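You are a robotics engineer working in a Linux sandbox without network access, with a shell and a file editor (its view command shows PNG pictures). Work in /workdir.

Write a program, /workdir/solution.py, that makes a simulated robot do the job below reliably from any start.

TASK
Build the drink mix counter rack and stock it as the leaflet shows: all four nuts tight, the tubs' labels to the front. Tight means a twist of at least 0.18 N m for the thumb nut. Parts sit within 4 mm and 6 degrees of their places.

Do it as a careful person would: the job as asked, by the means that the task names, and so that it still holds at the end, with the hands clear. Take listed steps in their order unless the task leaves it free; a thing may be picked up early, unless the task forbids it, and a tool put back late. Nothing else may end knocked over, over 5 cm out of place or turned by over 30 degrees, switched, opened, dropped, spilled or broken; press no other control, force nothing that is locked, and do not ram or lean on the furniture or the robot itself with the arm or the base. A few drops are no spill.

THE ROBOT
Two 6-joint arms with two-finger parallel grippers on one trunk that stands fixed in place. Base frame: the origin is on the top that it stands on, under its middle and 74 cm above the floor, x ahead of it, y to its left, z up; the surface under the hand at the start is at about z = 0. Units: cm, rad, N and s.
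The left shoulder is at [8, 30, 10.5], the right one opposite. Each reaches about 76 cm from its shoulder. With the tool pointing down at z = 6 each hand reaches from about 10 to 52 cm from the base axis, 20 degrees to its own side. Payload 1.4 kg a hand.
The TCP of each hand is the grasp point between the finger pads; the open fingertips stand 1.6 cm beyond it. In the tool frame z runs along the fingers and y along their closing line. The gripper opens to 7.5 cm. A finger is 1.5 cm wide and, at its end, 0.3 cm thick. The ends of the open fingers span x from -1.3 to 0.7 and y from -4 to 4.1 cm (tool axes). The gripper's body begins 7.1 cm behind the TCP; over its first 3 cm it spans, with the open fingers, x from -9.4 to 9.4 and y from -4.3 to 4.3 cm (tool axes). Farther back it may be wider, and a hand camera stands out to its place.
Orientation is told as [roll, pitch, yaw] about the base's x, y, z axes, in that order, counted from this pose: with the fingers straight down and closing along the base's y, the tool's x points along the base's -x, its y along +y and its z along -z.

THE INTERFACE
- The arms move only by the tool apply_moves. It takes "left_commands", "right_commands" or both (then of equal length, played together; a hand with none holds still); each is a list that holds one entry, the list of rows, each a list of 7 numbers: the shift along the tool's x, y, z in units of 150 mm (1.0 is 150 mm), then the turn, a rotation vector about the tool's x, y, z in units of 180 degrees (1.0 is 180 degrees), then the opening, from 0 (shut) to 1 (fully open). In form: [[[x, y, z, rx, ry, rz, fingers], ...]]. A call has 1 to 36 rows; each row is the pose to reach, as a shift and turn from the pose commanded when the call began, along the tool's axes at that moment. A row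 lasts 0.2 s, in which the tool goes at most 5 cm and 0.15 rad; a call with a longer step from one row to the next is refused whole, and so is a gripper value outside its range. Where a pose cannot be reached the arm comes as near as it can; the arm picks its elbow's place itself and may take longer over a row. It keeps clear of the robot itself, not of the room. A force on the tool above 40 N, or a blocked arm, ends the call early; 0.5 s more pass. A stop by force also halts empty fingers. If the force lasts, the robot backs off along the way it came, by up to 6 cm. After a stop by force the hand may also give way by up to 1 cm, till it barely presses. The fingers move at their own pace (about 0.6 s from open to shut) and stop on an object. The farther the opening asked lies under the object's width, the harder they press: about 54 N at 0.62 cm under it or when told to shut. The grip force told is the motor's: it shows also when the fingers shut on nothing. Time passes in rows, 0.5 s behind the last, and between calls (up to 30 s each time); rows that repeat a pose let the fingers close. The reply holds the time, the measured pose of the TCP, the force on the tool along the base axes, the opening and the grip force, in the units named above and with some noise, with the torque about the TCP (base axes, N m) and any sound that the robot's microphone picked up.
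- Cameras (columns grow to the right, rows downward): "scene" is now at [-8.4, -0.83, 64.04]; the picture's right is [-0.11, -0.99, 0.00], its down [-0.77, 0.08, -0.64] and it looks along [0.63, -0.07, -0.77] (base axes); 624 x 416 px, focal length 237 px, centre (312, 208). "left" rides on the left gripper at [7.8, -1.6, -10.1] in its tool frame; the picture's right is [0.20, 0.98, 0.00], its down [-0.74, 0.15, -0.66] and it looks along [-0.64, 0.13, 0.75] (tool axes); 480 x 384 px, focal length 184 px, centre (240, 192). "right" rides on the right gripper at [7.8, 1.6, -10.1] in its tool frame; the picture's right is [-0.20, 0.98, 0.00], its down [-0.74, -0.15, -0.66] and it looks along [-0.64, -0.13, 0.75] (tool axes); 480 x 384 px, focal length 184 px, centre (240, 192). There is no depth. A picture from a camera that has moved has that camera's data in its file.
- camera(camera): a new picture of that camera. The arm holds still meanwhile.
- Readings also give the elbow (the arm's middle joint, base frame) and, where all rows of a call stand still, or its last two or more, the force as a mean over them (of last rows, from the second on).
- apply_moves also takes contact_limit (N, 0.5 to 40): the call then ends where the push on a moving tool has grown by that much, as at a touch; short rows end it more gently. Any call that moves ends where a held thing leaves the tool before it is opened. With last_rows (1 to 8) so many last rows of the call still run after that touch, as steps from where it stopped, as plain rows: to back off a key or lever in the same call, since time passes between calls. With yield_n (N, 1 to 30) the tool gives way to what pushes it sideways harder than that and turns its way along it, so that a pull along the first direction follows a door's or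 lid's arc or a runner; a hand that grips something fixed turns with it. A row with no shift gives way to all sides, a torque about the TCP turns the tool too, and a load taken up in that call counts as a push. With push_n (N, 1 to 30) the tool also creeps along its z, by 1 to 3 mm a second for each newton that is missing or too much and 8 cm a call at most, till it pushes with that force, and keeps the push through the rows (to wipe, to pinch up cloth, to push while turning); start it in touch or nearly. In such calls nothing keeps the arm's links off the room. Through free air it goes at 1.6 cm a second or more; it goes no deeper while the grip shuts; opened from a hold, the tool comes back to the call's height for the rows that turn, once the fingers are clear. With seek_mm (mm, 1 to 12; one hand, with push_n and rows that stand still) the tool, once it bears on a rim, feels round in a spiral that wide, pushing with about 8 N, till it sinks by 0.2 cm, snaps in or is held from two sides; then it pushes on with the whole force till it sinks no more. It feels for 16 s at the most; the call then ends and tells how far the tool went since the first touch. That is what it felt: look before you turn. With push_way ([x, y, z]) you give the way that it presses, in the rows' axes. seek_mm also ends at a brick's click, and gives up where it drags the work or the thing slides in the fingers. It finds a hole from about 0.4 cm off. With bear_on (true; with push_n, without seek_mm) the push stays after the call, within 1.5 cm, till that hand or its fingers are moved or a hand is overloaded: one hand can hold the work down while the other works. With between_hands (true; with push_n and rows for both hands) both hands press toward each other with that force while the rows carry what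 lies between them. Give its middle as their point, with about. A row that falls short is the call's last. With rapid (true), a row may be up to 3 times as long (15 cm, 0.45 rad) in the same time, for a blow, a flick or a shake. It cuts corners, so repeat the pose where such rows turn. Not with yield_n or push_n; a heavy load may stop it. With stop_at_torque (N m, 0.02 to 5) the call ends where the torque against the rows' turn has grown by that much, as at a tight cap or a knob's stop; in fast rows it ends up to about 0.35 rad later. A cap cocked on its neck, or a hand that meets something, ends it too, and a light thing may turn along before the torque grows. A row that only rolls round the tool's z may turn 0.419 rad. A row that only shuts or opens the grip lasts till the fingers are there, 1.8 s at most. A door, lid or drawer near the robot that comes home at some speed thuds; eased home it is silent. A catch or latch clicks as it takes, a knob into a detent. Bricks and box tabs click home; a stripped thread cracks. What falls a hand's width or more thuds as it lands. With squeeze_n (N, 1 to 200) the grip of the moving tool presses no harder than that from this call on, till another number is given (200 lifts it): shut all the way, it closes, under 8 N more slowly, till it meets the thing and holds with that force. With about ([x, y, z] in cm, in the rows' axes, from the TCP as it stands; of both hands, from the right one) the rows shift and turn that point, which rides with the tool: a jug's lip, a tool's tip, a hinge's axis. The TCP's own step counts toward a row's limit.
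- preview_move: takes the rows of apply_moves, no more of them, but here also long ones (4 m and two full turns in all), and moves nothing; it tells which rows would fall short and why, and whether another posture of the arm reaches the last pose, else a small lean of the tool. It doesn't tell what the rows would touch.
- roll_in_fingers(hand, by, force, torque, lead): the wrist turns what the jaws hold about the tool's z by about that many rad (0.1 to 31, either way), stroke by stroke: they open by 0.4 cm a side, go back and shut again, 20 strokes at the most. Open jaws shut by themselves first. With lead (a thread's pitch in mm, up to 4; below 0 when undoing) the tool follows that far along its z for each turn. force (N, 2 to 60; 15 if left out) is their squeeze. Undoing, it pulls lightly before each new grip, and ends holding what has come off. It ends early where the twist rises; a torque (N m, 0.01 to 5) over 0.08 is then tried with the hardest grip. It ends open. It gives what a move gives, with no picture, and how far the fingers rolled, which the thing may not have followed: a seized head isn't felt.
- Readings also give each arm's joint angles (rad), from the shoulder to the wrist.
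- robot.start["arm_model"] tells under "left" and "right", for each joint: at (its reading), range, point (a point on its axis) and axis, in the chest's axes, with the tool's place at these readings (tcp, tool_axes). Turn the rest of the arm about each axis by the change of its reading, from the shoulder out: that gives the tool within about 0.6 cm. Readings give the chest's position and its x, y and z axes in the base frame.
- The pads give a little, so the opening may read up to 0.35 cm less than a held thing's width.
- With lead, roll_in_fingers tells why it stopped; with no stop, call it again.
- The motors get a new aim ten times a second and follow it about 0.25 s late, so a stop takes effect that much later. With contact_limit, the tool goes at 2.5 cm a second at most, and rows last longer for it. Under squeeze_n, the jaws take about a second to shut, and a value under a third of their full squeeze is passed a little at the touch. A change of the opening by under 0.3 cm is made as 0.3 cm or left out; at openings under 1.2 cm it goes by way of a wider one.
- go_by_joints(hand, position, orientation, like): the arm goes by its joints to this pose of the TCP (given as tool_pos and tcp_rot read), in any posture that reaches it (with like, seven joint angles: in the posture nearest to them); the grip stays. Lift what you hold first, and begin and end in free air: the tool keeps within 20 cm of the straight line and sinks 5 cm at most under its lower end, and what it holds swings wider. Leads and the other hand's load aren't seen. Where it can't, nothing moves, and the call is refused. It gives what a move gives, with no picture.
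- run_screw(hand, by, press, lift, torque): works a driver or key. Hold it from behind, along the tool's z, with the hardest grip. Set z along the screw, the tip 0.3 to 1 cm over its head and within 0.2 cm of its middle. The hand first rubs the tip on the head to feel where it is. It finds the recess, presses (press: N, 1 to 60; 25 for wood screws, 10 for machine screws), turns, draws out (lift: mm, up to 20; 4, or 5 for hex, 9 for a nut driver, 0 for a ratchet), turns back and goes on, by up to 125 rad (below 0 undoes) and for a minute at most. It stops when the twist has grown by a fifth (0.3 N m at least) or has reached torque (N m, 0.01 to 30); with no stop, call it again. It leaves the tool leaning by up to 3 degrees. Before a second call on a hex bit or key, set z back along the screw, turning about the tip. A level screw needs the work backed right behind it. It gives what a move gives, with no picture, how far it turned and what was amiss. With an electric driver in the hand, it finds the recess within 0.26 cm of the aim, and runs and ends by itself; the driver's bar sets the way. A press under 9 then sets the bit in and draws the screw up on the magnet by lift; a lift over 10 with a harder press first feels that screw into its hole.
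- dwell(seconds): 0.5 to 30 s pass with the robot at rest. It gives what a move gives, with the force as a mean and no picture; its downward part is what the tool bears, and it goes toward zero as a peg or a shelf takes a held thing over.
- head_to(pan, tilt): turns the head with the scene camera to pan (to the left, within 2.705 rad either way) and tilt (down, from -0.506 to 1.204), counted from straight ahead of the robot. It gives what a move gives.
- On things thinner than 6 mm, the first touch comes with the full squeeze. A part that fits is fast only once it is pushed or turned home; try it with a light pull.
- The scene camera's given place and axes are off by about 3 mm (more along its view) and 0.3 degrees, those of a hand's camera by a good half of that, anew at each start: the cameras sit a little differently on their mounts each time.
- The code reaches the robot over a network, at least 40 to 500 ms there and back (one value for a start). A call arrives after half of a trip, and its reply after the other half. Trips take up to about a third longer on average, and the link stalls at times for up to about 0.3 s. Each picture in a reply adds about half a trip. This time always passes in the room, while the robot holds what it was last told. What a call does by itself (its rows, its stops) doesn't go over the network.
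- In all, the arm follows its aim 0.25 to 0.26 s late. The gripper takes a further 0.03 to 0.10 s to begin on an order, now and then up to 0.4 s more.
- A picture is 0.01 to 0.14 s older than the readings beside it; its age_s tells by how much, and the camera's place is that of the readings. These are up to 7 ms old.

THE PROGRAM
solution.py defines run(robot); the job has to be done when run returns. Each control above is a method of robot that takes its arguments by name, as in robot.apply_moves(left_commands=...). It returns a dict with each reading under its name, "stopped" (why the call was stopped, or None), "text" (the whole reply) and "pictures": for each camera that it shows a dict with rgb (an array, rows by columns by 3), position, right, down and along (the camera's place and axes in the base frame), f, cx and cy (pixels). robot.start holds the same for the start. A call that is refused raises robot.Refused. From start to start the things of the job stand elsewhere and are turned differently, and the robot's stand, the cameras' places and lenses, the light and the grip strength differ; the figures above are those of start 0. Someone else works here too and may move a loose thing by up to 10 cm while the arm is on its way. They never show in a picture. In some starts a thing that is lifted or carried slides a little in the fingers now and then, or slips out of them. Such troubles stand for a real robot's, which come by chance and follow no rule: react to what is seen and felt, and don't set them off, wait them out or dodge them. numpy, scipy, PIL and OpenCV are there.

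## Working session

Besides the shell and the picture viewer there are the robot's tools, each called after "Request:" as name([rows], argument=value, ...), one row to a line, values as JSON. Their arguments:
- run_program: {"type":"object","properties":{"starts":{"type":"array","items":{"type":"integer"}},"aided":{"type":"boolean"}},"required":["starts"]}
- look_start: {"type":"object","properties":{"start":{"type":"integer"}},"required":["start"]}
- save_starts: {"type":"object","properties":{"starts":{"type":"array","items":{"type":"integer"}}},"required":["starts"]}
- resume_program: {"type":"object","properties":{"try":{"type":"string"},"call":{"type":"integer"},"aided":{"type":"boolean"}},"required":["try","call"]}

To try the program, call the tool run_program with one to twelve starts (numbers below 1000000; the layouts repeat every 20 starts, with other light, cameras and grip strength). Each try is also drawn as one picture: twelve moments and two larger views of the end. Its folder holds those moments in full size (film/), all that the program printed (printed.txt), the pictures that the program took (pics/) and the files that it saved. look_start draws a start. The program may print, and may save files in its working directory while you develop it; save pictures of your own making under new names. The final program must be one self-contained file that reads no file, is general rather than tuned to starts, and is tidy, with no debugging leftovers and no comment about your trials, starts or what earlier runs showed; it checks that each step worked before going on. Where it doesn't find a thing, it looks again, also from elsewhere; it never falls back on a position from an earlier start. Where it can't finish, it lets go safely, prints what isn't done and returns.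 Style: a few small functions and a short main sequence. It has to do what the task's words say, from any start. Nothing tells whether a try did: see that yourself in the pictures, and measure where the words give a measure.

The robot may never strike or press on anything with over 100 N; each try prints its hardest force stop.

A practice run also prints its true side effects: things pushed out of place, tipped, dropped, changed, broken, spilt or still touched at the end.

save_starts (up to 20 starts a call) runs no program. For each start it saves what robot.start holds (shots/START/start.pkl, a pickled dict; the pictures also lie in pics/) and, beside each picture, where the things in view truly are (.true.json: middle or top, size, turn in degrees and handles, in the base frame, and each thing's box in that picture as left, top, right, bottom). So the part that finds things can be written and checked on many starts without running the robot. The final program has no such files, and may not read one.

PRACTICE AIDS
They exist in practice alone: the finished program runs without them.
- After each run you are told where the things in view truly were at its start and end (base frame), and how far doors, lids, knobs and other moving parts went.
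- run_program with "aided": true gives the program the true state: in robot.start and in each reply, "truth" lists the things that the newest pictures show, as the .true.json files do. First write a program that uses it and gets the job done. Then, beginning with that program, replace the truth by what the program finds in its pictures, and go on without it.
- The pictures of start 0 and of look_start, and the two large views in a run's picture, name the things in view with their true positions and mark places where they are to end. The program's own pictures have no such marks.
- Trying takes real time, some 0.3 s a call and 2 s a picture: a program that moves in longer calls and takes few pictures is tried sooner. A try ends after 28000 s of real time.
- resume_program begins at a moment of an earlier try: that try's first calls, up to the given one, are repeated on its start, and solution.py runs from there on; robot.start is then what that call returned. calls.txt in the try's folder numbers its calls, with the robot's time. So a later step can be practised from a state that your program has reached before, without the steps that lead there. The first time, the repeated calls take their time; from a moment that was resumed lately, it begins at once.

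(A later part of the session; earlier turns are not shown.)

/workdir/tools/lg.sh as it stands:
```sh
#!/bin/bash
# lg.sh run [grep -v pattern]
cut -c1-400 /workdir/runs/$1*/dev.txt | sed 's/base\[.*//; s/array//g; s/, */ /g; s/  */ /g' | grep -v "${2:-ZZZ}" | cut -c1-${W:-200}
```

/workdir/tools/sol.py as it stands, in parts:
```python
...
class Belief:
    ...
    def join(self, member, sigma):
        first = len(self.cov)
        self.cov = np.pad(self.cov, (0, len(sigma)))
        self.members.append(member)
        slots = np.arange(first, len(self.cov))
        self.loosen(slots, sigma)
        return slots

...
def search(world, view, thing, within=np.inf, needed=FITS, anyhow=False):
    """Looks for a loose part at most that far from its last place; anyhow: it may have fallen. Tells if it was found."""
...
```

```bash
cd /workdir && W=210 tools/lg.sh 042_start124 "CALL\|TEXT" | awk '/^\[1024 /{p=1} /^\[1056 /{p=0} p' | grep " o[0-9]* \|close_in\|hover\|down\|floor"; grep -h "^\[10\(3[0-9]\|4[0-9]\|5[0-3]\) " runs/042_start124/moves.txt | cut -c1-175
```

```text
[1024 1937s] o267 right d0.03 0.09 fit 1020/1020 
[1026 1947s] close_in left lemon tub@[23.86 -6.13 11.69]
[1030 1959s] o268 left d0.02 0.07 fit 492/492 tub:32:0.91 tub[-0.29 0.06 0.08] y-1 t0.3/0 
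[1032 1961s] o269 left d0.03 0.10 fit 348/368 tub:30:0.90 tub[-0.28 0.07 0.07] y-1 t0.3/0 
[1036 1967s] o270 left d0.02 0.05 fit 283/283 tub:25:0.76 tub[-0.31 -0.01 0.05] y-2 t1.2/1 
[1038 1969s] o271 left d0.02 0.06 fit 287/287 tub:27:0.70 tub[-0.23 -0.07 0.03] y-1 t0.0/2 
[1042 1980s] o272 right d0.05 0.15 fit 726/726 tub:31:0.84 tub[-0.23 0.15 0.12] y-1 t2.8/2 
[1043 1980s] o273 left d0.02 0.06 fit 294/294 tub:24:0.79 tub[-0.22 -0.04 0.05] y-1 t0.3/2 
[1046 1984s] hover [0.03 0.08 0.25] [-0.08 0.02 0.25 -0.09 0.25 0.22]
[1048 1985s] o274 right d0.01 0.02 fit 714/714 tub:28:0.82 tub[-0.23 0.1 0.13] y-0 t3.1/2 
[1049 1985s] o275 left d0.04 0.09 fit 289/289 tub:24:0.83 tub[-0.18 -0.79 0.01] y-0 t0.8/2 
[1049 1985s] down [ 0.04 -0.87 -0.74] [ 0.85 0.17 -0.74 -0.34 -0.67 0.07]
[1051 1988s] o276 right d0.00 0.00 fit 685/709 tub:24:0.46 tub[-0.19 -0.72 0.04] y-0 t1.1/2 
[1052 1988s] o277 left d0.01 0.02 fit 315/315 tub:26:0.92 tub[-0.14 -1.9 -0.04] y-1 t1.5/2 
[1052 1988s] floor [ 1.43 0.32 0.11 -0.39 1.47 -0.1 ]
[1054 1991s] o278 right d0.00 0.00 fit 714/714 tub:34:0.74 tub[-0.11 -2.22 0.08] y-1 t3.3/3 
[1055 1991s] o279 left d0.03 0.08 fit 338/338 tub:26:0.96 tub[-0.12 -1.84 0.01] y-1 t1.4/3 
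[1055 1991s] floor [ 0.72 0.35 0.76 0.45 -1.36 -1.05]
[1057 1993s] o280 right d0.01 0.03 fit 710/710 tub:36:0.78 tub[-0.09 -2.54 0.07] y-2 t3.3/3 
[1058 1993s] o281 left d0.02 0.07 fit 316/333 tub:17:0.94 tub[-0.12 -2.12 -0.09] y-1 t2.0/3 
[1058 1993s] floor [ 0.52 0.3 0.66 -0.42 1.93 -0.04]
[1060 1996s] o282 right d0.00 0.02 fit 711/711 tub:38:0.79 tub[ 0.03 -2.38 -0.03] y-2 t0.6/6 
[1061 1996s] o283 left d0.03 0.07 fit 333/333 tub:17:0.88 tub[-0.02 -2.1 0.04] y-2 t1.0/6 
[1061 1996s] floor [ 0.55 0.25 0.89 0.81 -0.51 -0.27]
[1063 1999s] o284 right d0.00 0.00 fit 714/714 tub:41:0.66 tub[ 0.01 -2.35 -0.02] y-1 t1.3/8 
[1064 1999s] o285 left d0.04 0.10 fit 333/333 tub:17:0.88 tub[-0. -2.22 0.08] y-1 t0.7/8 
[1064 1999s] floor [ 0.64 0.28 0.93 0.71 0.03 -0.29]
[1066 2001s] o286 right d0.00 0.00 fit 708/708 tub:37:0.62 tub[-0.05 -2.56 -0.06] y-0 t3.5/9 
[1067 2001s] o287 left d0.01 0.03 fit 341/341 tub:17:0.76 tub[-0.08 -2.29 0.04] y-1 t1.5/9 
[1067 2001s] floor [ 0.63 0.3 0.98 0.51 1.38 -0.18]
[1070 2006s] o288 right d0.00 0.00 fit 698/735 tub:37:0.57 tub[-0.08 -1.34 0.69] y0 t1.5/14 
[1074 2020s] o289 left d0.05 0.19 fit 944/993 tub:49:0.49 
[1079 2040s] o290 right d0.02 0.08 fit 959/959 
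[1079 2040s] close_in right lemon tub@[24.43 -7.08 12.7 ]
[1082 2046s] o291 right d0.02 0.10 fit 404/491 tub:47:0.53 tub:40:0.17 tub[-0.12 -1.36 0.69] y0 t1.6/14 
[1084 2053s] o292 right d0.08 0.23 fit 942/942 
[1088 2063s] o293 scene d0.12 0.05 fit 1419/1465 tub:46:0.33 
[1091 2075s] o294 left d0.05 0.16 fit 475/508 
[1094 2084s] o295 left d0.02 0.06 fit 965/976 
[1099 2104s] o296 right d0.03 0.15 fit 950/966 
[1099 2104s] close_in right lemon tub@[25.03 -0.48 11.67]
[1102 2109s] o297 right d0.01 0.05 fit 465/465 tub:47:0.77 tub[-0.21 -0.06 0.07] y-0 t0.7/0 
[1104 2111s] o298 right d0.01 0.03 fit 371/371 tub:47:0.68 tub[-0.22 -0.05 0.07] y-0 t0.6/0 
[1108 2116s] o299 right d0.03 0.07 fit 336/336 tub:33:0.82 tub[-0.13 0.13 0.1 ] y-1 t1.6/1 
[1110 2119s] o300 right d0.05 0.20 fit 331/389 tub:33:0.82 tub[-0.17 0.16 0.07] y-1 t2.8/3 
[1114 2131s] o301 left d0.02 0.09 fit 447/499 tub:42:0.71 tub[-0.16 -0. -0. ] y-1 t5.7/7 
[1115 2131s] o302 right d0.08 0.26 fit 251/348 tub:34:0.91 tub[-0.07 0.19 0. ] y-1 t8.2/7 
[1118 2136s] hover [-0.02 0.26 0.48] [-0.25 -0.05 0.48 -0.09 0.58 0.23]
[1120 2137s] o303 left d0.01 0.02 fit 418/490 tub:32:0.62 tub:47:0.30 tub[-1.06 -1.15 -0.66] y-6 t1.8/40 
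[1121 2137s] o304 right d0.16 0.60 fit 316/428 tub:34:0.18 tub[-1.03 -1. -0.61] y-6 t1.9/40 
[1121 2137s] down [0.28 0.54 0.04] [-0.58 0.2 0.04 0.79 1.72 -0.01]
[1124 2141s] o305 left d0.01 0.02 fit 452/500 tub:34:0.76 tub:48:0.35 tub[-0.99 -1.13 -0.81] y-7 t1.6/41 
[1125 2141s] o306 right d0.09 0.36 fit 327/454 tub:32:0.16 tub[-1.03 -1.03 -0.86] y-7 t1.7/41 
[1128 2145s] hover [-0.01 -0.23 0.22] [ 0.22 0.02 0.22 -0.02 -0.76 -0.16]
[1130 2146s] o307 left d0.02 0.05 fit 450/474 tub:34:0.71 tub[-1.08 -1.17 -0.96] y-9 t1.1/45 
[1131 2146s] o308 right d0.10 0.37 fit 330/459 tub:29:0.10 tub[-1.11 -1.07 -0.97] y-9 t1.3/45 
[1131 2146s] down [ 0.08 0.24 -0.02] [-0.25 0.04 -0.02 0.6 1.1 0.08]
[1134 2149s] o309 left d0.01 0.01 fit 433/486 tub:36:0.22 tub[-1.19 -1.23 -0.94] y-9 t0.5/44 
[1135 2149s] o310 right d0.07 0.28 fit 376/469 tub:48:0.21 tub:26:0.69 tub[-0.9 -0.68 2.26] y-9 t13.3/44 
[1138 2155s] hover [0.64 1.1 1.57] [-1.18 0.47 1.57 1.55 3.61 -0.39]
[1140 2157s] o311 left d0.01 0.03 fit 421/470 tub:38:0.71 tub[-1.68 -2.31 1.13] y-12 t3.5/53 
[1141 2157s] o312 right d0.00 0.00 fit 0/365 shelf:87:0.11 frame:54:0.09 tub:27:0.30 tub[-1.65 -2.27 1.09] y-13 t3.5/53 
[1141 2157s] down [-1.39 1.01 -0.05] [-0.8 -1.52 -0.05 -3.51 0.07 1.84]
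[1144 2160s] o313 left d0.00 0.02 fit 464/481 tub:40:0.70 tub[-1.8 -2.43 1.13] y-12 t3.8/54 
[1145 2160s] o314 right d0.00 0.00 fit 0/372 shelf:93:0.27 tub:47:0.17 frame:54:0.30 tub:27:0.19 tub[-1.74 -2.28 1.1 ] y-12 t3.8/54 
[1148 2165s] hover [-1.1 0.81 0.23] [-0.64 -1.21 0.23 -2.48 0.92 2.03]
[1150 2167s] o315 left d0.01 0.02 fit 459/483 tub:40:0.75 tub[-1.53 -2.69 1.02] y-12 t3.4/54 
[1151 2167s] o316 right d0.00 0.00 fit 0/372 shelf:94:0.19 frame:53:0.19 tub:28:0.11 tub[-1.46 -2.64 0.99] y-12 t3.4/54 
[1151 2167s] down [-1.09 0.51 -0.05] [-0.35 -1.16 -0.05 -3.39 -0.36 2.14]
[1154 2170s] o317 left d0.01 0.03 fit 428/476 tub:27:0.22 tub[-1.9 -2.39 1.12] y-17 t3.7/52 
[1155 2170s] o318 right d0.00 0.00 fit 0/419 shelf:104:0.61 tub:46:0.13 nut:56:0.29 tub:19:0.37 tub[-1.83 -2.39 1.09] y-17 t3.8/52 
[1157 2174s] o319 left d0.01 0.03 fit 80/219 tub:30:0.50 tub[-1.93 -2.29 0.99] y-17 t3.8/51 
[1158 2174s] o320 right d0.00 0.00 fit 0/417 shelf:105:0.19 tub:46:0.17 nut:56:0.30 tub:19:0.21 tub[-1.84 -2.36 1.12] y-16 t4.2/51 
[1162 2187s] o321 right d0.00 0.00 fit 0/568 shelf:125:0.19 nut:51:0.16 nut:56:0.30 frame:59:0.08 tub:19:0.26 tub[-2.11 -2.16 1.29] y-27 t16.3/60 
[1165 2199s] o322 right d0.00 0.00 fit 33/33 tub:33:0.73 tub[-0.12 -0.41 0.05] y0 t31.1/38 
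[1170 2207s] o323 right d0.02 0.07 fit 248/248 tub:50:0.78 tub[-0.27 -0.07 -0. ] y1 t0.0/0 
[1174 2224s] o324 left d0.02 0.07 fit 1097/1169 
[1179 2244s] o325 right d0.02 0.12 fit 708/790 
[1181 2247s] o326 right d0.01 0.07 fit 395/535 tub:46:0.13 frame:51:0.43 tub:43:0.12 tub[-0.53 2.34 0.38] y-18 t0.3/74 
[1186 2269s] o327 left d0.11 0.20 fit 364/429 tub:46:0.20 tub[-0.53 2.34 0.38] y-18 t0.3/74 
[1191 2291s] o328 right d0.02 0.08 fit 869/885 
[1195 2302s] o329 scene d0.05 0.04 fit 1237/1387 tub:51:0.35 frame:99:0.55 
[1197 2309s] o330 right d0.02 0.08 fit 718/718 
[1201 2326s] o331 left d0.02 0.05 fit 946/993 tub:47:0.21 
[1206 2347s] o332 right d0.03 0.07 fit 803/846 
[1206 2347s] close_in right lemon tub@[ 37.83 -14.14 0. ]
[1210 2359s] o333 right d0.09 0.23 fit 178/198 tub:52:0.85 tub[-0.29 -0.06 0. ] y1 t0.0/0 
[1212 2360s] o334 right d0.02 0.04 fit 196/196 tub:52:0.85 tub[-0.29 -0.06 0. ] y1 t0.0/0 
[1218 2367s] o335 right d0.03 0.07 fit 158/168 tub:34:0.79 tub[-0.29 -0.2 0.04] y1 t1.0/1 
[1221 2378s] o336 right d0.01 0.03 fit 405/425 tub:34:0.76 tub[-0.2 0.19 -0. ] y1 t0.5/1 
[1225 2391s] o337 left d0.01 0.06 fit 533/583 tub:50:0.20 tub:35:0.80 tub[-0.19 0.12 0.03] y0 t0.5/1 
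[1226 2391s] o338 right d0.02 0.12 fit 396/415 tub:34:0.79 tub[-0.18 0.18 0.1 ] y1 t0.4/1 
[1229 2395s] hover [0.02 0.1 0.52] [-0.1 0. 0.52 -0.07 0.47 -0.09]
[1231 2397s] o339 left d0.00 0.01 fit 514/564 tub:50:0.20 tub:30:0.67 tub[-0.2 0.11 0.07] y1 t0.6/1 
[1232 2397s] o340 right d0.01 0.04 fit 373/431 tub:31:0.87 tub[-0.19 0.15 0.04] y1 t0.6/1 
[1232 2397s] down [ 0.09 0.02 -0.91] [-0.03 0.09 -0.91 0.46 0.32 -0.25]
[1234 2399s] o341 left d0.00 0.01 fit 510/560 tub:50:0.22 tub:27:0.78 tub[-0.27 0.19 0.06] y2 t0.1/1 
[1235 2399s] o342 right d0.01 0.02 fit 447/447 tub:29:0.90 tub[-0.22 0.23 0.04] y1 t0.2/1 
[1235 2399s] floor [-0.08 0.01 -0.1 0.03 -0.16 -0.93]
[1238 2403s] o343 left d0.01 0.02 fit 568/568 tub:36:0.81 tub[-0.25 0.19 0.06] y1 t0.2/0 
[1242 2417s] o344 left d0.02 0.06 fit 1018/1039 
[1247 2436s] o345 right d0.03 0.11 fit 663/698 
[1252 2457s] o346 left d0.03 0.12 fit 1027/1027 
[1257 2477s] o347 right d0.03 0.08 fit 812/849 
[1262 2500s] o348 left d0.01 0.03 fit 879/905 
[1267 2520s] o349 right d0.07 0.23 fit 755/790 
[1031 1961s] l n4 at[23.86 -3.79 19.  ] tilt49.8 cmd-meas[-0.16 -0.24 -0.55] dq[ 0.6  0.5  0.5 -0.6  0.8  0.6] F[1.1, -0.6, 2.4] T[0.02, 0.04, -0.02] gap5.47 
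[1033 1964s] l n7 at[23.87 -5.92 17.42] tilt49.8 cmd-meas[-0.11  0.   -0.64] dq[-0.1  0.4  0.7 -0.4 -0.1  0.2] F[0.0, 1.0, 2.0] T[0.02, -0.01, -0.07] gap5.47 
[1034 1966s] l n1 at[23.94 -5.94 17.36] tilt49.8 cmd-meas[-0.18  0.03 -0.57] dq[-0.1  0.4  0.5 -0.1 -0.5 -0.1] F[-0.3, 0.2, 2.0] T[0.08, 0.03, 0.02] gap4.17 25 
[1035 1967s] l n4 at[23.84 -5.87 19.65] tilt49.2 cmd-meas[-0.01 -0.19  0.2 ] dq[-0.2  0.2 -0.4 -0.1 -0.5  0. ] F[-1.8, 2.0, -2.8] T[-0.02, -0.01, 0.0] gap4.17 
[1037 1969s] l n4 at[24.18 -5.83 21.22] tilt47.8 cmd-meas[-0.08 -0.19  0.02] dq[ 0.1  0.5 -0.7  0.4 -0.2 -0. ] F[-0.6, 1.7, -2.0] T[-0.03, 0.0, -0.04] gap4.17 
[1039 1974s] r n17 at[ 21.68 -33.76  25.35] tilt53.9 cmd-meas[-0.15 -0.01 -0.24] dq[ 0.2 -0.3  0.4  0.2  0.2  0.1] F[0.3, -1.0, 1.1] T[0.03, -0.01, -0.02] gap4.98 
[1040 1979s] r n17 at[ 16.22 -13.67  18.59] tilt54.4 cmd-meas[0.05 0.07 0.04] dq[ 0.1 -0.2  0.3 -0.5  0.4 -0. ] F[-1.3, 1.3, 1.7] T[-0.06, 0.03, -0.04] gap4.98 
[1041 1980s] l n2 at[24.08 -5.93 19.35] tilt47.5 cmd-meas[-0.    0.09  0.03] dq[-0.2 -0.4  0.7 -0.6 -0.7 -0.2] F[0.6, -1.5, 1.0] T[0.03, 0.05, 0.04] gap4.17 
[1044 1982s] l n1 at[24.08 -5.95 19.18] tilt47.6 cmd-meas[ 0.04  0.16 -0.05] dq[-0.1 -0.4  0.7 -0.4 -0.3 -0.5] F[1.5, -1.5, 0.3] T[0.0, 0.02, -0.01] gap4.17 
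[1045 1983s] l n1 at[24.04 -5.92 18.98] tilt47.6 cmd-meas[0.18 0.2  0.14] dq[-0.2 -0.5  0.3 -0.2  0.2  0. ] F[0.6, -2.7, 1.0] T[0.04, 0.01, 0.05] gap4.17 
[1046 1984s] l n1 at[24.18 -5.82 19.03] tilt47.3 cmd-meas[0.14 0.08 0.62] dq[-0.4 -0.5 -0.5  0.2 -0.   0.1] F[0.1, 1.0, -3.6] T[-0.06, -0.06, -0.05] gap4.17 
[1047 1985s] l n3 at[24.2  -5.92 18.  ] tilt47.7 cmd-meas[-0.12  0.12 -0.11] dq[-0.  -0.4  0.7 -0.4 -0.3  0. ] F[0.0, -1.2, 1.6] T[0.06, 0.01, 0.07] gap4.17 
[1050 1988s] l n3 at[24.1  -5.58 17.66] tilt48.2 cmd-meas[ 0.05  0.54 -0.17] dq[-0.3 -0.4  0.2  1.   0.1 -0.5] F[0.2, -1.5, -1.1] T[-0.06, 0.02, 0.03] gap4.17 
[1053 1991s] l n5 at[24.16 -4.56 18.21] tilt51.4 cmd-meas[-0.14  0.66 -0.66] dq[-0.  -0.4  1.   0.9  0.4 -0.4] F[1.4, -2.8, 2.1] T[0.05, 0.02, 0.05] gap4.17 
```

```bash
cd /workdir && cat > tools/tuberr2.py <<'EOF'
import re,sys,glob,numpy as np
# error (estimate - truth) of the tub against the base, in base-frame x,y: last pictures before release, first after
for f in sorted(glob.glob(f'/workdir/runs/{sys.argv[1]}*/dev.txt')):
    print(f.split('/')[-2]); on=False; E=[]; rel=False; step=''
    for l in open(f):
        if 'STEP' in l or '] stock' in l: step=' '.join(l.split()[-2:])
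        if 'enter ' in l and 'tub' in l: on=True; E=[]; rel=False; hand=l.split()[3][0]
        if not on: continue
        m=re.search(r'o\d+ (\w).* tub\[([^]]*)\] y(\S+) t(\S+).* base\[([^]]*)\]',l)
        if m: E.append(('R' if rel else '')+m[1]+''.join(f'{v:+.2f}'.replace('0.','.') for v in (np.array(m[2].split(),float)-np.array(m[5].split(),float))))
        if 'let_go' in l: rel=True; E=E[-2:]
        m=re.search(r' end +\[([^]]*)\]',l)
        if m: v=np.array(m[1].split(),float); print(' ',step,hand,*E,'END xy',f'{v[1]:+.2f} {-v[0]:+.2f} z{v[2]:+.2f}'); E=[]
        if 'close_in' in l or 'STEP' in l: on=False
EOF
python3 tools/tuberr2.py 042 | head -90
```

```text
042_start116
  upper 0 l r+.11+.01+.07 l+.21+.00+.10 Rr+.09-.03+.15 END xy +0.05 -0.05 z+0.13
  upper 1 r l+.01+.14+.05 r+.05+.16+.04 Rl+.07+.10+.14 END xy +0.01 -0.19 z+0.12
  upper -1 r l+.81+2.60-.45 r+.82+2.67-.42 Rl+.92-1.73+.78 Rr+.92-1.73+.78 END xy +0.12 +0.32 z+0.56
  upper -1 l r+.08+.06+.06 l+.07+.05+.08 Rr+.24+.14+.13 END xy +0.02 -0.04 z+0.12
  lower 0 l r+.13+.01+.03 l+.14-.02+.05 Rr+.14-.04+.15 END xy -0.14 -0.04 z+0.11
  lower 1 r l-.04-.48+.28 r-.02+.01+.06 Rl+.09+.07-.01 END xy -0.00 +0.37 z-0.05
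  lower 1 r l-.04+.01+.07 r-.01+.02+.08 Rl+.10+.04+.03 END xy +0.21 +0.10 z-0.01
  lower -1 r l-.06+.05+.03 r-.06+.07+.04 Rl-.26+.14+.15 END xy -0.01 +0.07 z+0.12
  upper 0 r l+.13+.09+.16 r+.04+.16+.07 Rl+.09+.09+.15 END xy -0.03 -0.04 z+0.14
  upper 1 r l+.04+.14+.03 r+.06+.17+.00 Rl+.05+.11+.20 END xy +0.10 -0.06 z+0.18
042_start118
  upper 0 l r+.16+.06+.02 l+.20+.03+.06 Rr+.13+.02+.11 END xy +0.06 -0.19 z+0.08
  upper 1 r l-.10-.01+.02 r+.03+.05+.01 Rl-.07+.05+.21 Rr-.08-.19+.16 END xy -0.09 -0.24 z+0.13
  upper -1 r l+.01+.00+.00 r+.04+.05+.04 Rl-.05+.02+.03 END xy -0.02 -0.12 z+0.01
  lower 0 r l-.14+.04-.01 r-.11+.06+.03 Rl-.19+.03+.07 END xy +0.02 +0.04 z+0.02
  lower 1 l r-.14+.05+.11 l-.07+.07+.08 Rr-.15-.03+.15 END xy -0.20 +0.04 z+0.09
  lower -1 r l-.08+.06+.03 r+.03+.38-.12 Rl-.32+.29+.19 END xy -0.33 -0.06 z+0.14
  lower -1 l r+.08+.10-.02 l+.10+.04-.02 Rr+.03-.21+.15 END xy +0.01 -0.25 z+0.10
042_start120
  upper 0 r l+.20+.22+.00 r+.88+.33-.09 Rl+.88+.44+.21 Rr+.88+.43+.21 END xy +0.47 +0.07 z+0.19
  upper 0 r Rl+.24+.16+.07 END xy -0.15 -0.21 z+0.05
  upper 1 r l+.40-4.63+.36 r+.39-4.62+.32 Rl+.39-4.62+.32 Rr+.39-4.62+.32 END xy -0.01 +0.34 z+0.30
  upper 1 r l+.13+.09+.07 r+.16+.13+.07 Rl+.02+.14+.05 END xy -0.04 -0.08 z+0.03
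  upper -1 r l-.03+.11+.09 r-.01+.15+.10 Rl-.02+.17+.06 END xy +0.02 +0.12 z+0.04
  lower 0 l r+.07+.05+.06 l+.09-.01+.07 Rr+.01-.21+.02 END xy +0.01 -0.02 z-0.01
  lower 1 r l+.04-.09+.11 r+.07-.11+.09 Rl+.10+.05+.05 END xy +0.16 +0.28 z+0.01
  lower -1 r r-.03+.15-.04 r-.05+.17-.11 Rr-.13-.13+.27 END xy -0.06 -0.30 z+0.23
  upper 0 l r-.13+.01-.02 l-.03-.03+.07 Rr-.01+.13+.09 END xy +0.19 +0.01 z+0.07
  lower 1 r l+.00+.08+.07 r-.02+.07+.06 Rl-.02+.07+.26 Rr-.13-.13+.16 END xy -0.11 -0.06 z+0.14
042_start121
  upper 0 l r+.08-.02+.03 l+.12+.02+.03 Rr+.06-.07+.08 END xy -0.16 -0.10 z+0.05
  upper 1 r l+.09+.05+.08 r+.14+.07+.05 Rl+.07+.05+.05 END xy -0.10 -0.00 z+0.01
  upper -1 r l-.06+.04+.03 r-.03+.12+.02 Rl-.23-.09+.10 END xy -0.10 -0.27 z+0.07
  lower 0 l r+.12+.10-.02 l+.09+.05+.00 Rr-.01-.08+.15 END xy +0.02 -0.26 z+0.11
  lower 1 r l+.06+.16-.10 r+.09+.18-.13 Rl+.09+.11+.25 END xy -0.13 -0.01 z+0.20
  lower -1 r l+.13+.09+.00 r+.16+.10+.06 Rl+.16+.14+.05 END xy +0.35 +0.03 z+0.01
  lower -1 r l+.02+.08+.08 r+.07+.09+.04 Rl-.03+.06+.04 END xy -0.16 +0.01 z-0.01
  upper 0 r l-.09+.20+.19 r+.26+1.02+.13 Rl-.04+.32+.63 Rr-.05+.33+.64 END xy +0.04 -0.23 z+1.02
  upper 0 r l+.39+2.47+.41 r+.42+2.53+.38 Rl+.42+1.83+.68 Rr+.42+1.83+.68 END xy +0.48 +1.07 z+1.05
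  upper 0 r Rr+.61+1.26+.61 END xy +0.67 +0.52 z+0.98
042_start122
  upper 0 l r+.23+.11+.00 l+.20+.05+.04 Rr+.10+.03+.07 END xy -0.24 +0.06 z+0.04
  upper 1 r l+.56+1.34-.26 r+.63+1.37-.25 Rl+.43+.87+.15 Rr+.48+.53+.03 END xy +0.26 +0.03 z-0.01
  upper -1 r l+.02+.07+.11 r+.07+.15+.11 Rl-.07+.16+.08 END xy -0.09 +0.14 z+0.04
  lower 0 r l+.01+.01+.11 r-.01+.08+.15 Rl-.17+.16+.11 END xy -0.16 +0.05 z+0.06
  lower 1 r l+1.10+.28-.43 r+.97+.27-.40 Rl+.67+.47+.30 Rr+.67+.47+.30 END xy +0.43 -0.12 z+0.25
  lower 1 r Rr+.66+.47+.30 Rl+.09+.34+.24 END xy -0.14 -0.24 z+0.18
  lower -1 r l-.02+.03-.07 r+.05+.14+.01 Rl-.03+.37+.15 END xy -0.02 +0.11 z+0.09
  upper 1 r l+.04+.06+.07 r+.06+.09+.03 Rl+.05+.02+.15 END xy +0.13 +0.02 z+0.11
  lower 1 r l-.01+.11+.03 r+.01+.19+.01 Rl+.03+.13+.10 END xy +0.15 +0.05 z+0.04
  upper 0 r l+.03+.02+.14 r+.04+.14+.17 Rl-.06+.10+.17 END xy -0.11 +0.01 z+0.13
042_start123
042_start124
  upper 0 r l+.13+.02+.01 r+.17+.08-.03 Rl+.17-.12+.13 END xy -0.12 -0.08 z+0.10
  upper 1 r l-.08+.02+.12 r-.03+.06+.08 Rl-.09-.14+.14 END xy -0.10 -0.15 z+0.11
  upper -1 l r+.20+.03+.02 l+.17-.04+.02 Rr+.21+.03+.14 END xy +0.03 +0.05 z+0.11
  lower 0 r l+.08+.11-.06 r+.08+.16-.10 Rl-.02+.02+.03 END xy +0.04 -0.04 z-0.02
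  lower 1 l l-.01+.18-.01 l-.03+.15+.08 Rl+.11+.20+.25 END xy -0.08 +0.21 z+0.19
  lower -1 r l+.08+.18-.11 r+.06+.21-.13 Rl+.06+.31+.17 Rr+.10-.01+.13 END xy +0.12 -0.27 z+0.08
  upper 0 l r+.28-2.62-.08 l+.25-2.35+.02 Rr+.25-1.40+.67 END xy +0.44 -0.85 z+1.04
  upper 0 r l+.06+.13+.04 r+.11+.17+.02 Rl+.08+.13+.04 END xy +0.00 +0.03 z+0.01
042_start128
  upper 0 l r+.24-.03+.00 l+.24-.12+.01 Rr+.24-.22+.31 Rl-.06+.17+.24 END xy -0.25 +0.29 z+0.21
  upper 0 r l-.02-.05+.14 r+.03+.04+.07 Rl-.03+.01+.07 END xy -0.23 +0.03 z+0.06
  upper 1 l r+.04+.06+.18 l+.12+.01+.13 Rr+.06+.09+.15 END xy +0.13 +0.07 z+0.13
  upper -1 r l+.02+.00+.11 r+.05+.06+.11 Rl-.08+.02+.09 END xy +0.02 +0.03 z+0.08
  lower 0 r l+.03-.03+.03 r+.06+.02-.03 Rl-.09+.09+.06 END xy -0.09 -0.00 z+0.03
  lower 1 r l-.07+.04-.02 r-.05+.08-.08 Rl-.06+.08-.03 END xy +0.19 +0.02 z-0.06
```

```bash
cd /workdir && wc -l src/* && cat src/j_tubs.py src/k_main.py
```

```text
   255 src/a_shapes.py
   370 src/b_belief.py
   349 src/c_arm.py
   229 src/d_world.py
   228 src/e_find.py
   433 src/f_handle.py
   231 src/g_steps.py
   180 src/h_build.py
    96 src/i_nuts.py
    43 src/j_tubs.py
   115 src/k_main.py
  2529 total


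# ---------------------------------------------------------------- the tubs

STOCK = {"upper": "lemon", "lower": "orange"}
IN_POCKET = spread((0.1, 0.1, 0.03), (0.2, 0.2, 1))


def pocket(world, level, place):
    """The pose of a tub that stands in that pocket with its label to the front."""
    shelf = across(*[stud(world, side, level)[:3, 3] for side in (-1, 1)])
    return shelf @ shift(place * POCKET, 0, SHELF_FLOOR)


def find_label(world, tub):
    """Looks at the tub's wall, if need be from several sides, till its turn is known well enough to plan by."""
    for facing in ((-0.9, 0, 0.4), (-0.3, 0.9, 0.4), (-0.3, -0.9, 0.4)):
        if label_doubt(tub) > 25:
            look_at(world, tub, facing)


def stock(world, level, place):
    """Sets a tub of the right flavour into that pocket, with its label to the front."""
    def way(height):
        return shift(z=height + 1.4) @ pocket(world, level, place)

    goal, tubs = pocket(world, level, place), world.loose("tub", STOCK[level])
    if (tub := world.at("tub", goal)) and tub.placed:
        return
    for tub in tubs:
        find_label(world, tub)
    _, tub, arm, _, _ = pick(world, tubs, [(goal, 0)])
    carry_over(world, arm, tub, lambda: way(0), 0)
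    watch(world, arm, carry(goal, np.r_[ring(2.2, 2), ring(2.2, 7)]), -1.5 * goal[:3, 1])
    enter(world, arm, tub, way, (0, 0, 0), 0.9)
    for _ in range(6):
        arm.advance(way(-1.3) @ inv(tub.mean))
        check_load(world, arm, tub)
        miss = offset(tub, way(-1.3))
        log("   floor", miss / spread(1, 1))
        if norm(miss[:2]) < 0.14 and miss[2] < 0.2 and norm(miss[3:]) < 2 * DEG:
            break
    leave(world, arm, tub, pocket(world, level, place), IN_POCKET, tub.pose())


# ---------------------------------------------------------------- the job

POCKETS = list(itertools.product(STOCK, (0, 1, -1)))


def check_rack(world):
    """Looks over the rack with both hands, and sets the sign and the tubs right if they have shifted."""
    parts, front = world.all("sign") + world.all("tub"), -world.the("base").pose()[:3, 1]
    for _ in range(3):
        unseen = [part for part in parts if part.placed]
        for part in unseen:
            part.loosen(part.play)
        for arm in world.arms:
            go_and_see(world, world.work_with(arm), np.array([top_of(part).mean(0) for part in parts]), 24, 4, 2 * front)
            seen = world.study(world.view(arm))
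            unseen = [part for part in unseen if part not in seen or not seen[part].fits]
        for part in unseen:
            inspect(world, part)
        for part in parts:
            part.placed = part.placed and sits(world, part)
            log("   check", part, part.placed, part.seat is not None and offset(part, world.the("base").pose() @ part.seat) / spread(1, 1))
        if all(part.placed for part in parts):
            return
        if world.loose("sign"):
            fit_sign(world)
        for level, place in POCKETS:
            stock(world, level, place)
    raise Trouble("the sign or a tub does not stay at its place")


def put_away(world, thing):
    """Sets a held part down on the table, or if it cannot stand there, in the holder."""
    def way(height):
        return holder.pose() @ local @ shift(z=CHANNEL_TOP - PLATE + height)

    arm = thing.parent
    if thing.kind in LOOSE:
        move_on_table(world, best_plan(world, thing, free_spots(world, thing, [arm])))
    else:
        holder, local = vacant_slots(world, thing)[0]
        carry_over(world, arm, thing, lambda: way(0), 0)
        enter(world, arm, thing, way, (0, 0, 0), 1.8, 1.2)
        let_go(world, arm, thing, holder, PLAY_IN_SLOT[thing.kind])


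def free_hands(world, keep=()):
    """Draws the hands clear of what they touch, and puts away what they hold, except for these kinds."""
    for arm in world.arms:
        held = next(iter(world.load(arm)), None)
        if held and holds_it(arm, held):
            if world.clearance(arm, arm.q)[0] < 1:
                arm.slide(shift(z=3) @ arm.pose(), 0.6)
            continue
        if held:
            held.attach(None)
            held.missing = True
        if arm.opening == 0:
            arm.grip(arm.gap + 1)
        if world.clearance(arm, arm.q)[0] < 1:
            back_off(world, arm)
    for thing in world.things:
        if isinstance(thing.parent, Arm) and thing.kind not in keep:
            put_away(world, thing)


def recover(world):
    """Clears up after a trouble, and finds what has been lost. At first, a frame or the sign stays in the hand."""
    free_hands(world, keep=() if world.troubles == 4 else ("frame", "sign"))
    for thing in world.things:
        if thing.missing and world.surveyed:
            find_again(world, thing)


def attempt(world, step, *arguments):
    """Does the step, and tries anew after a trouble. Returns None, or the last trouble if it never worked."""
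    for world.troubles in range(8):
        try:
            if world.troubles:
                recover(world)
            step(world, *arguments)
            return None
        except (Trouble, world.robot.Refused, ValueError, IndexError) as trouble:
            last = trouble
            log("TROUBLE", step.__name__, trouble, "" if isinstance(trouble, Trouble) else traceback.format_exc())
    return last


def withdraw(world):
    free_hands(world)
    for arm in world.arms:
        world.park(arm)


SIDES = {1: "right", -1: "left"}
JOB = {"clearing the view": [swing_aside], "finding the parts": [look_around], "setting the base": [set_base],
       **{f"the {name} frame": [fit_frame, side] for side, name in SIDES.items()},
       **{f"the {level} shelf": [fit_shelf, level] for level in STEPS},
       **{f"the {level} {name} nut": [fit_nut, side, level] for level in STEPS for side, name in SIDES.items()},
       "the sign": [fit_sign],
       **{f"{STOCK[level]} tub {k % 3 + 1}": [stock, level, place] for k, (level, place) in enumerate(POCKETS)},
       "the last check": [check_rack]}


def run(robot):
    world, steps = World(robot), list(JOB)
    expect_parts(world)
    while steps and not (trouble := attempt(world, *JOB[steps[0]])):
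        steps.pop(0)
    if steps:
        print(f"Stopped, as {trouble}. Not done: {', '.join(steps)}.")
    world.surveyed = False
    if trouble := attempt(world, withdraw):
        print(f"The hands are not clear, as {trouble}.")
```

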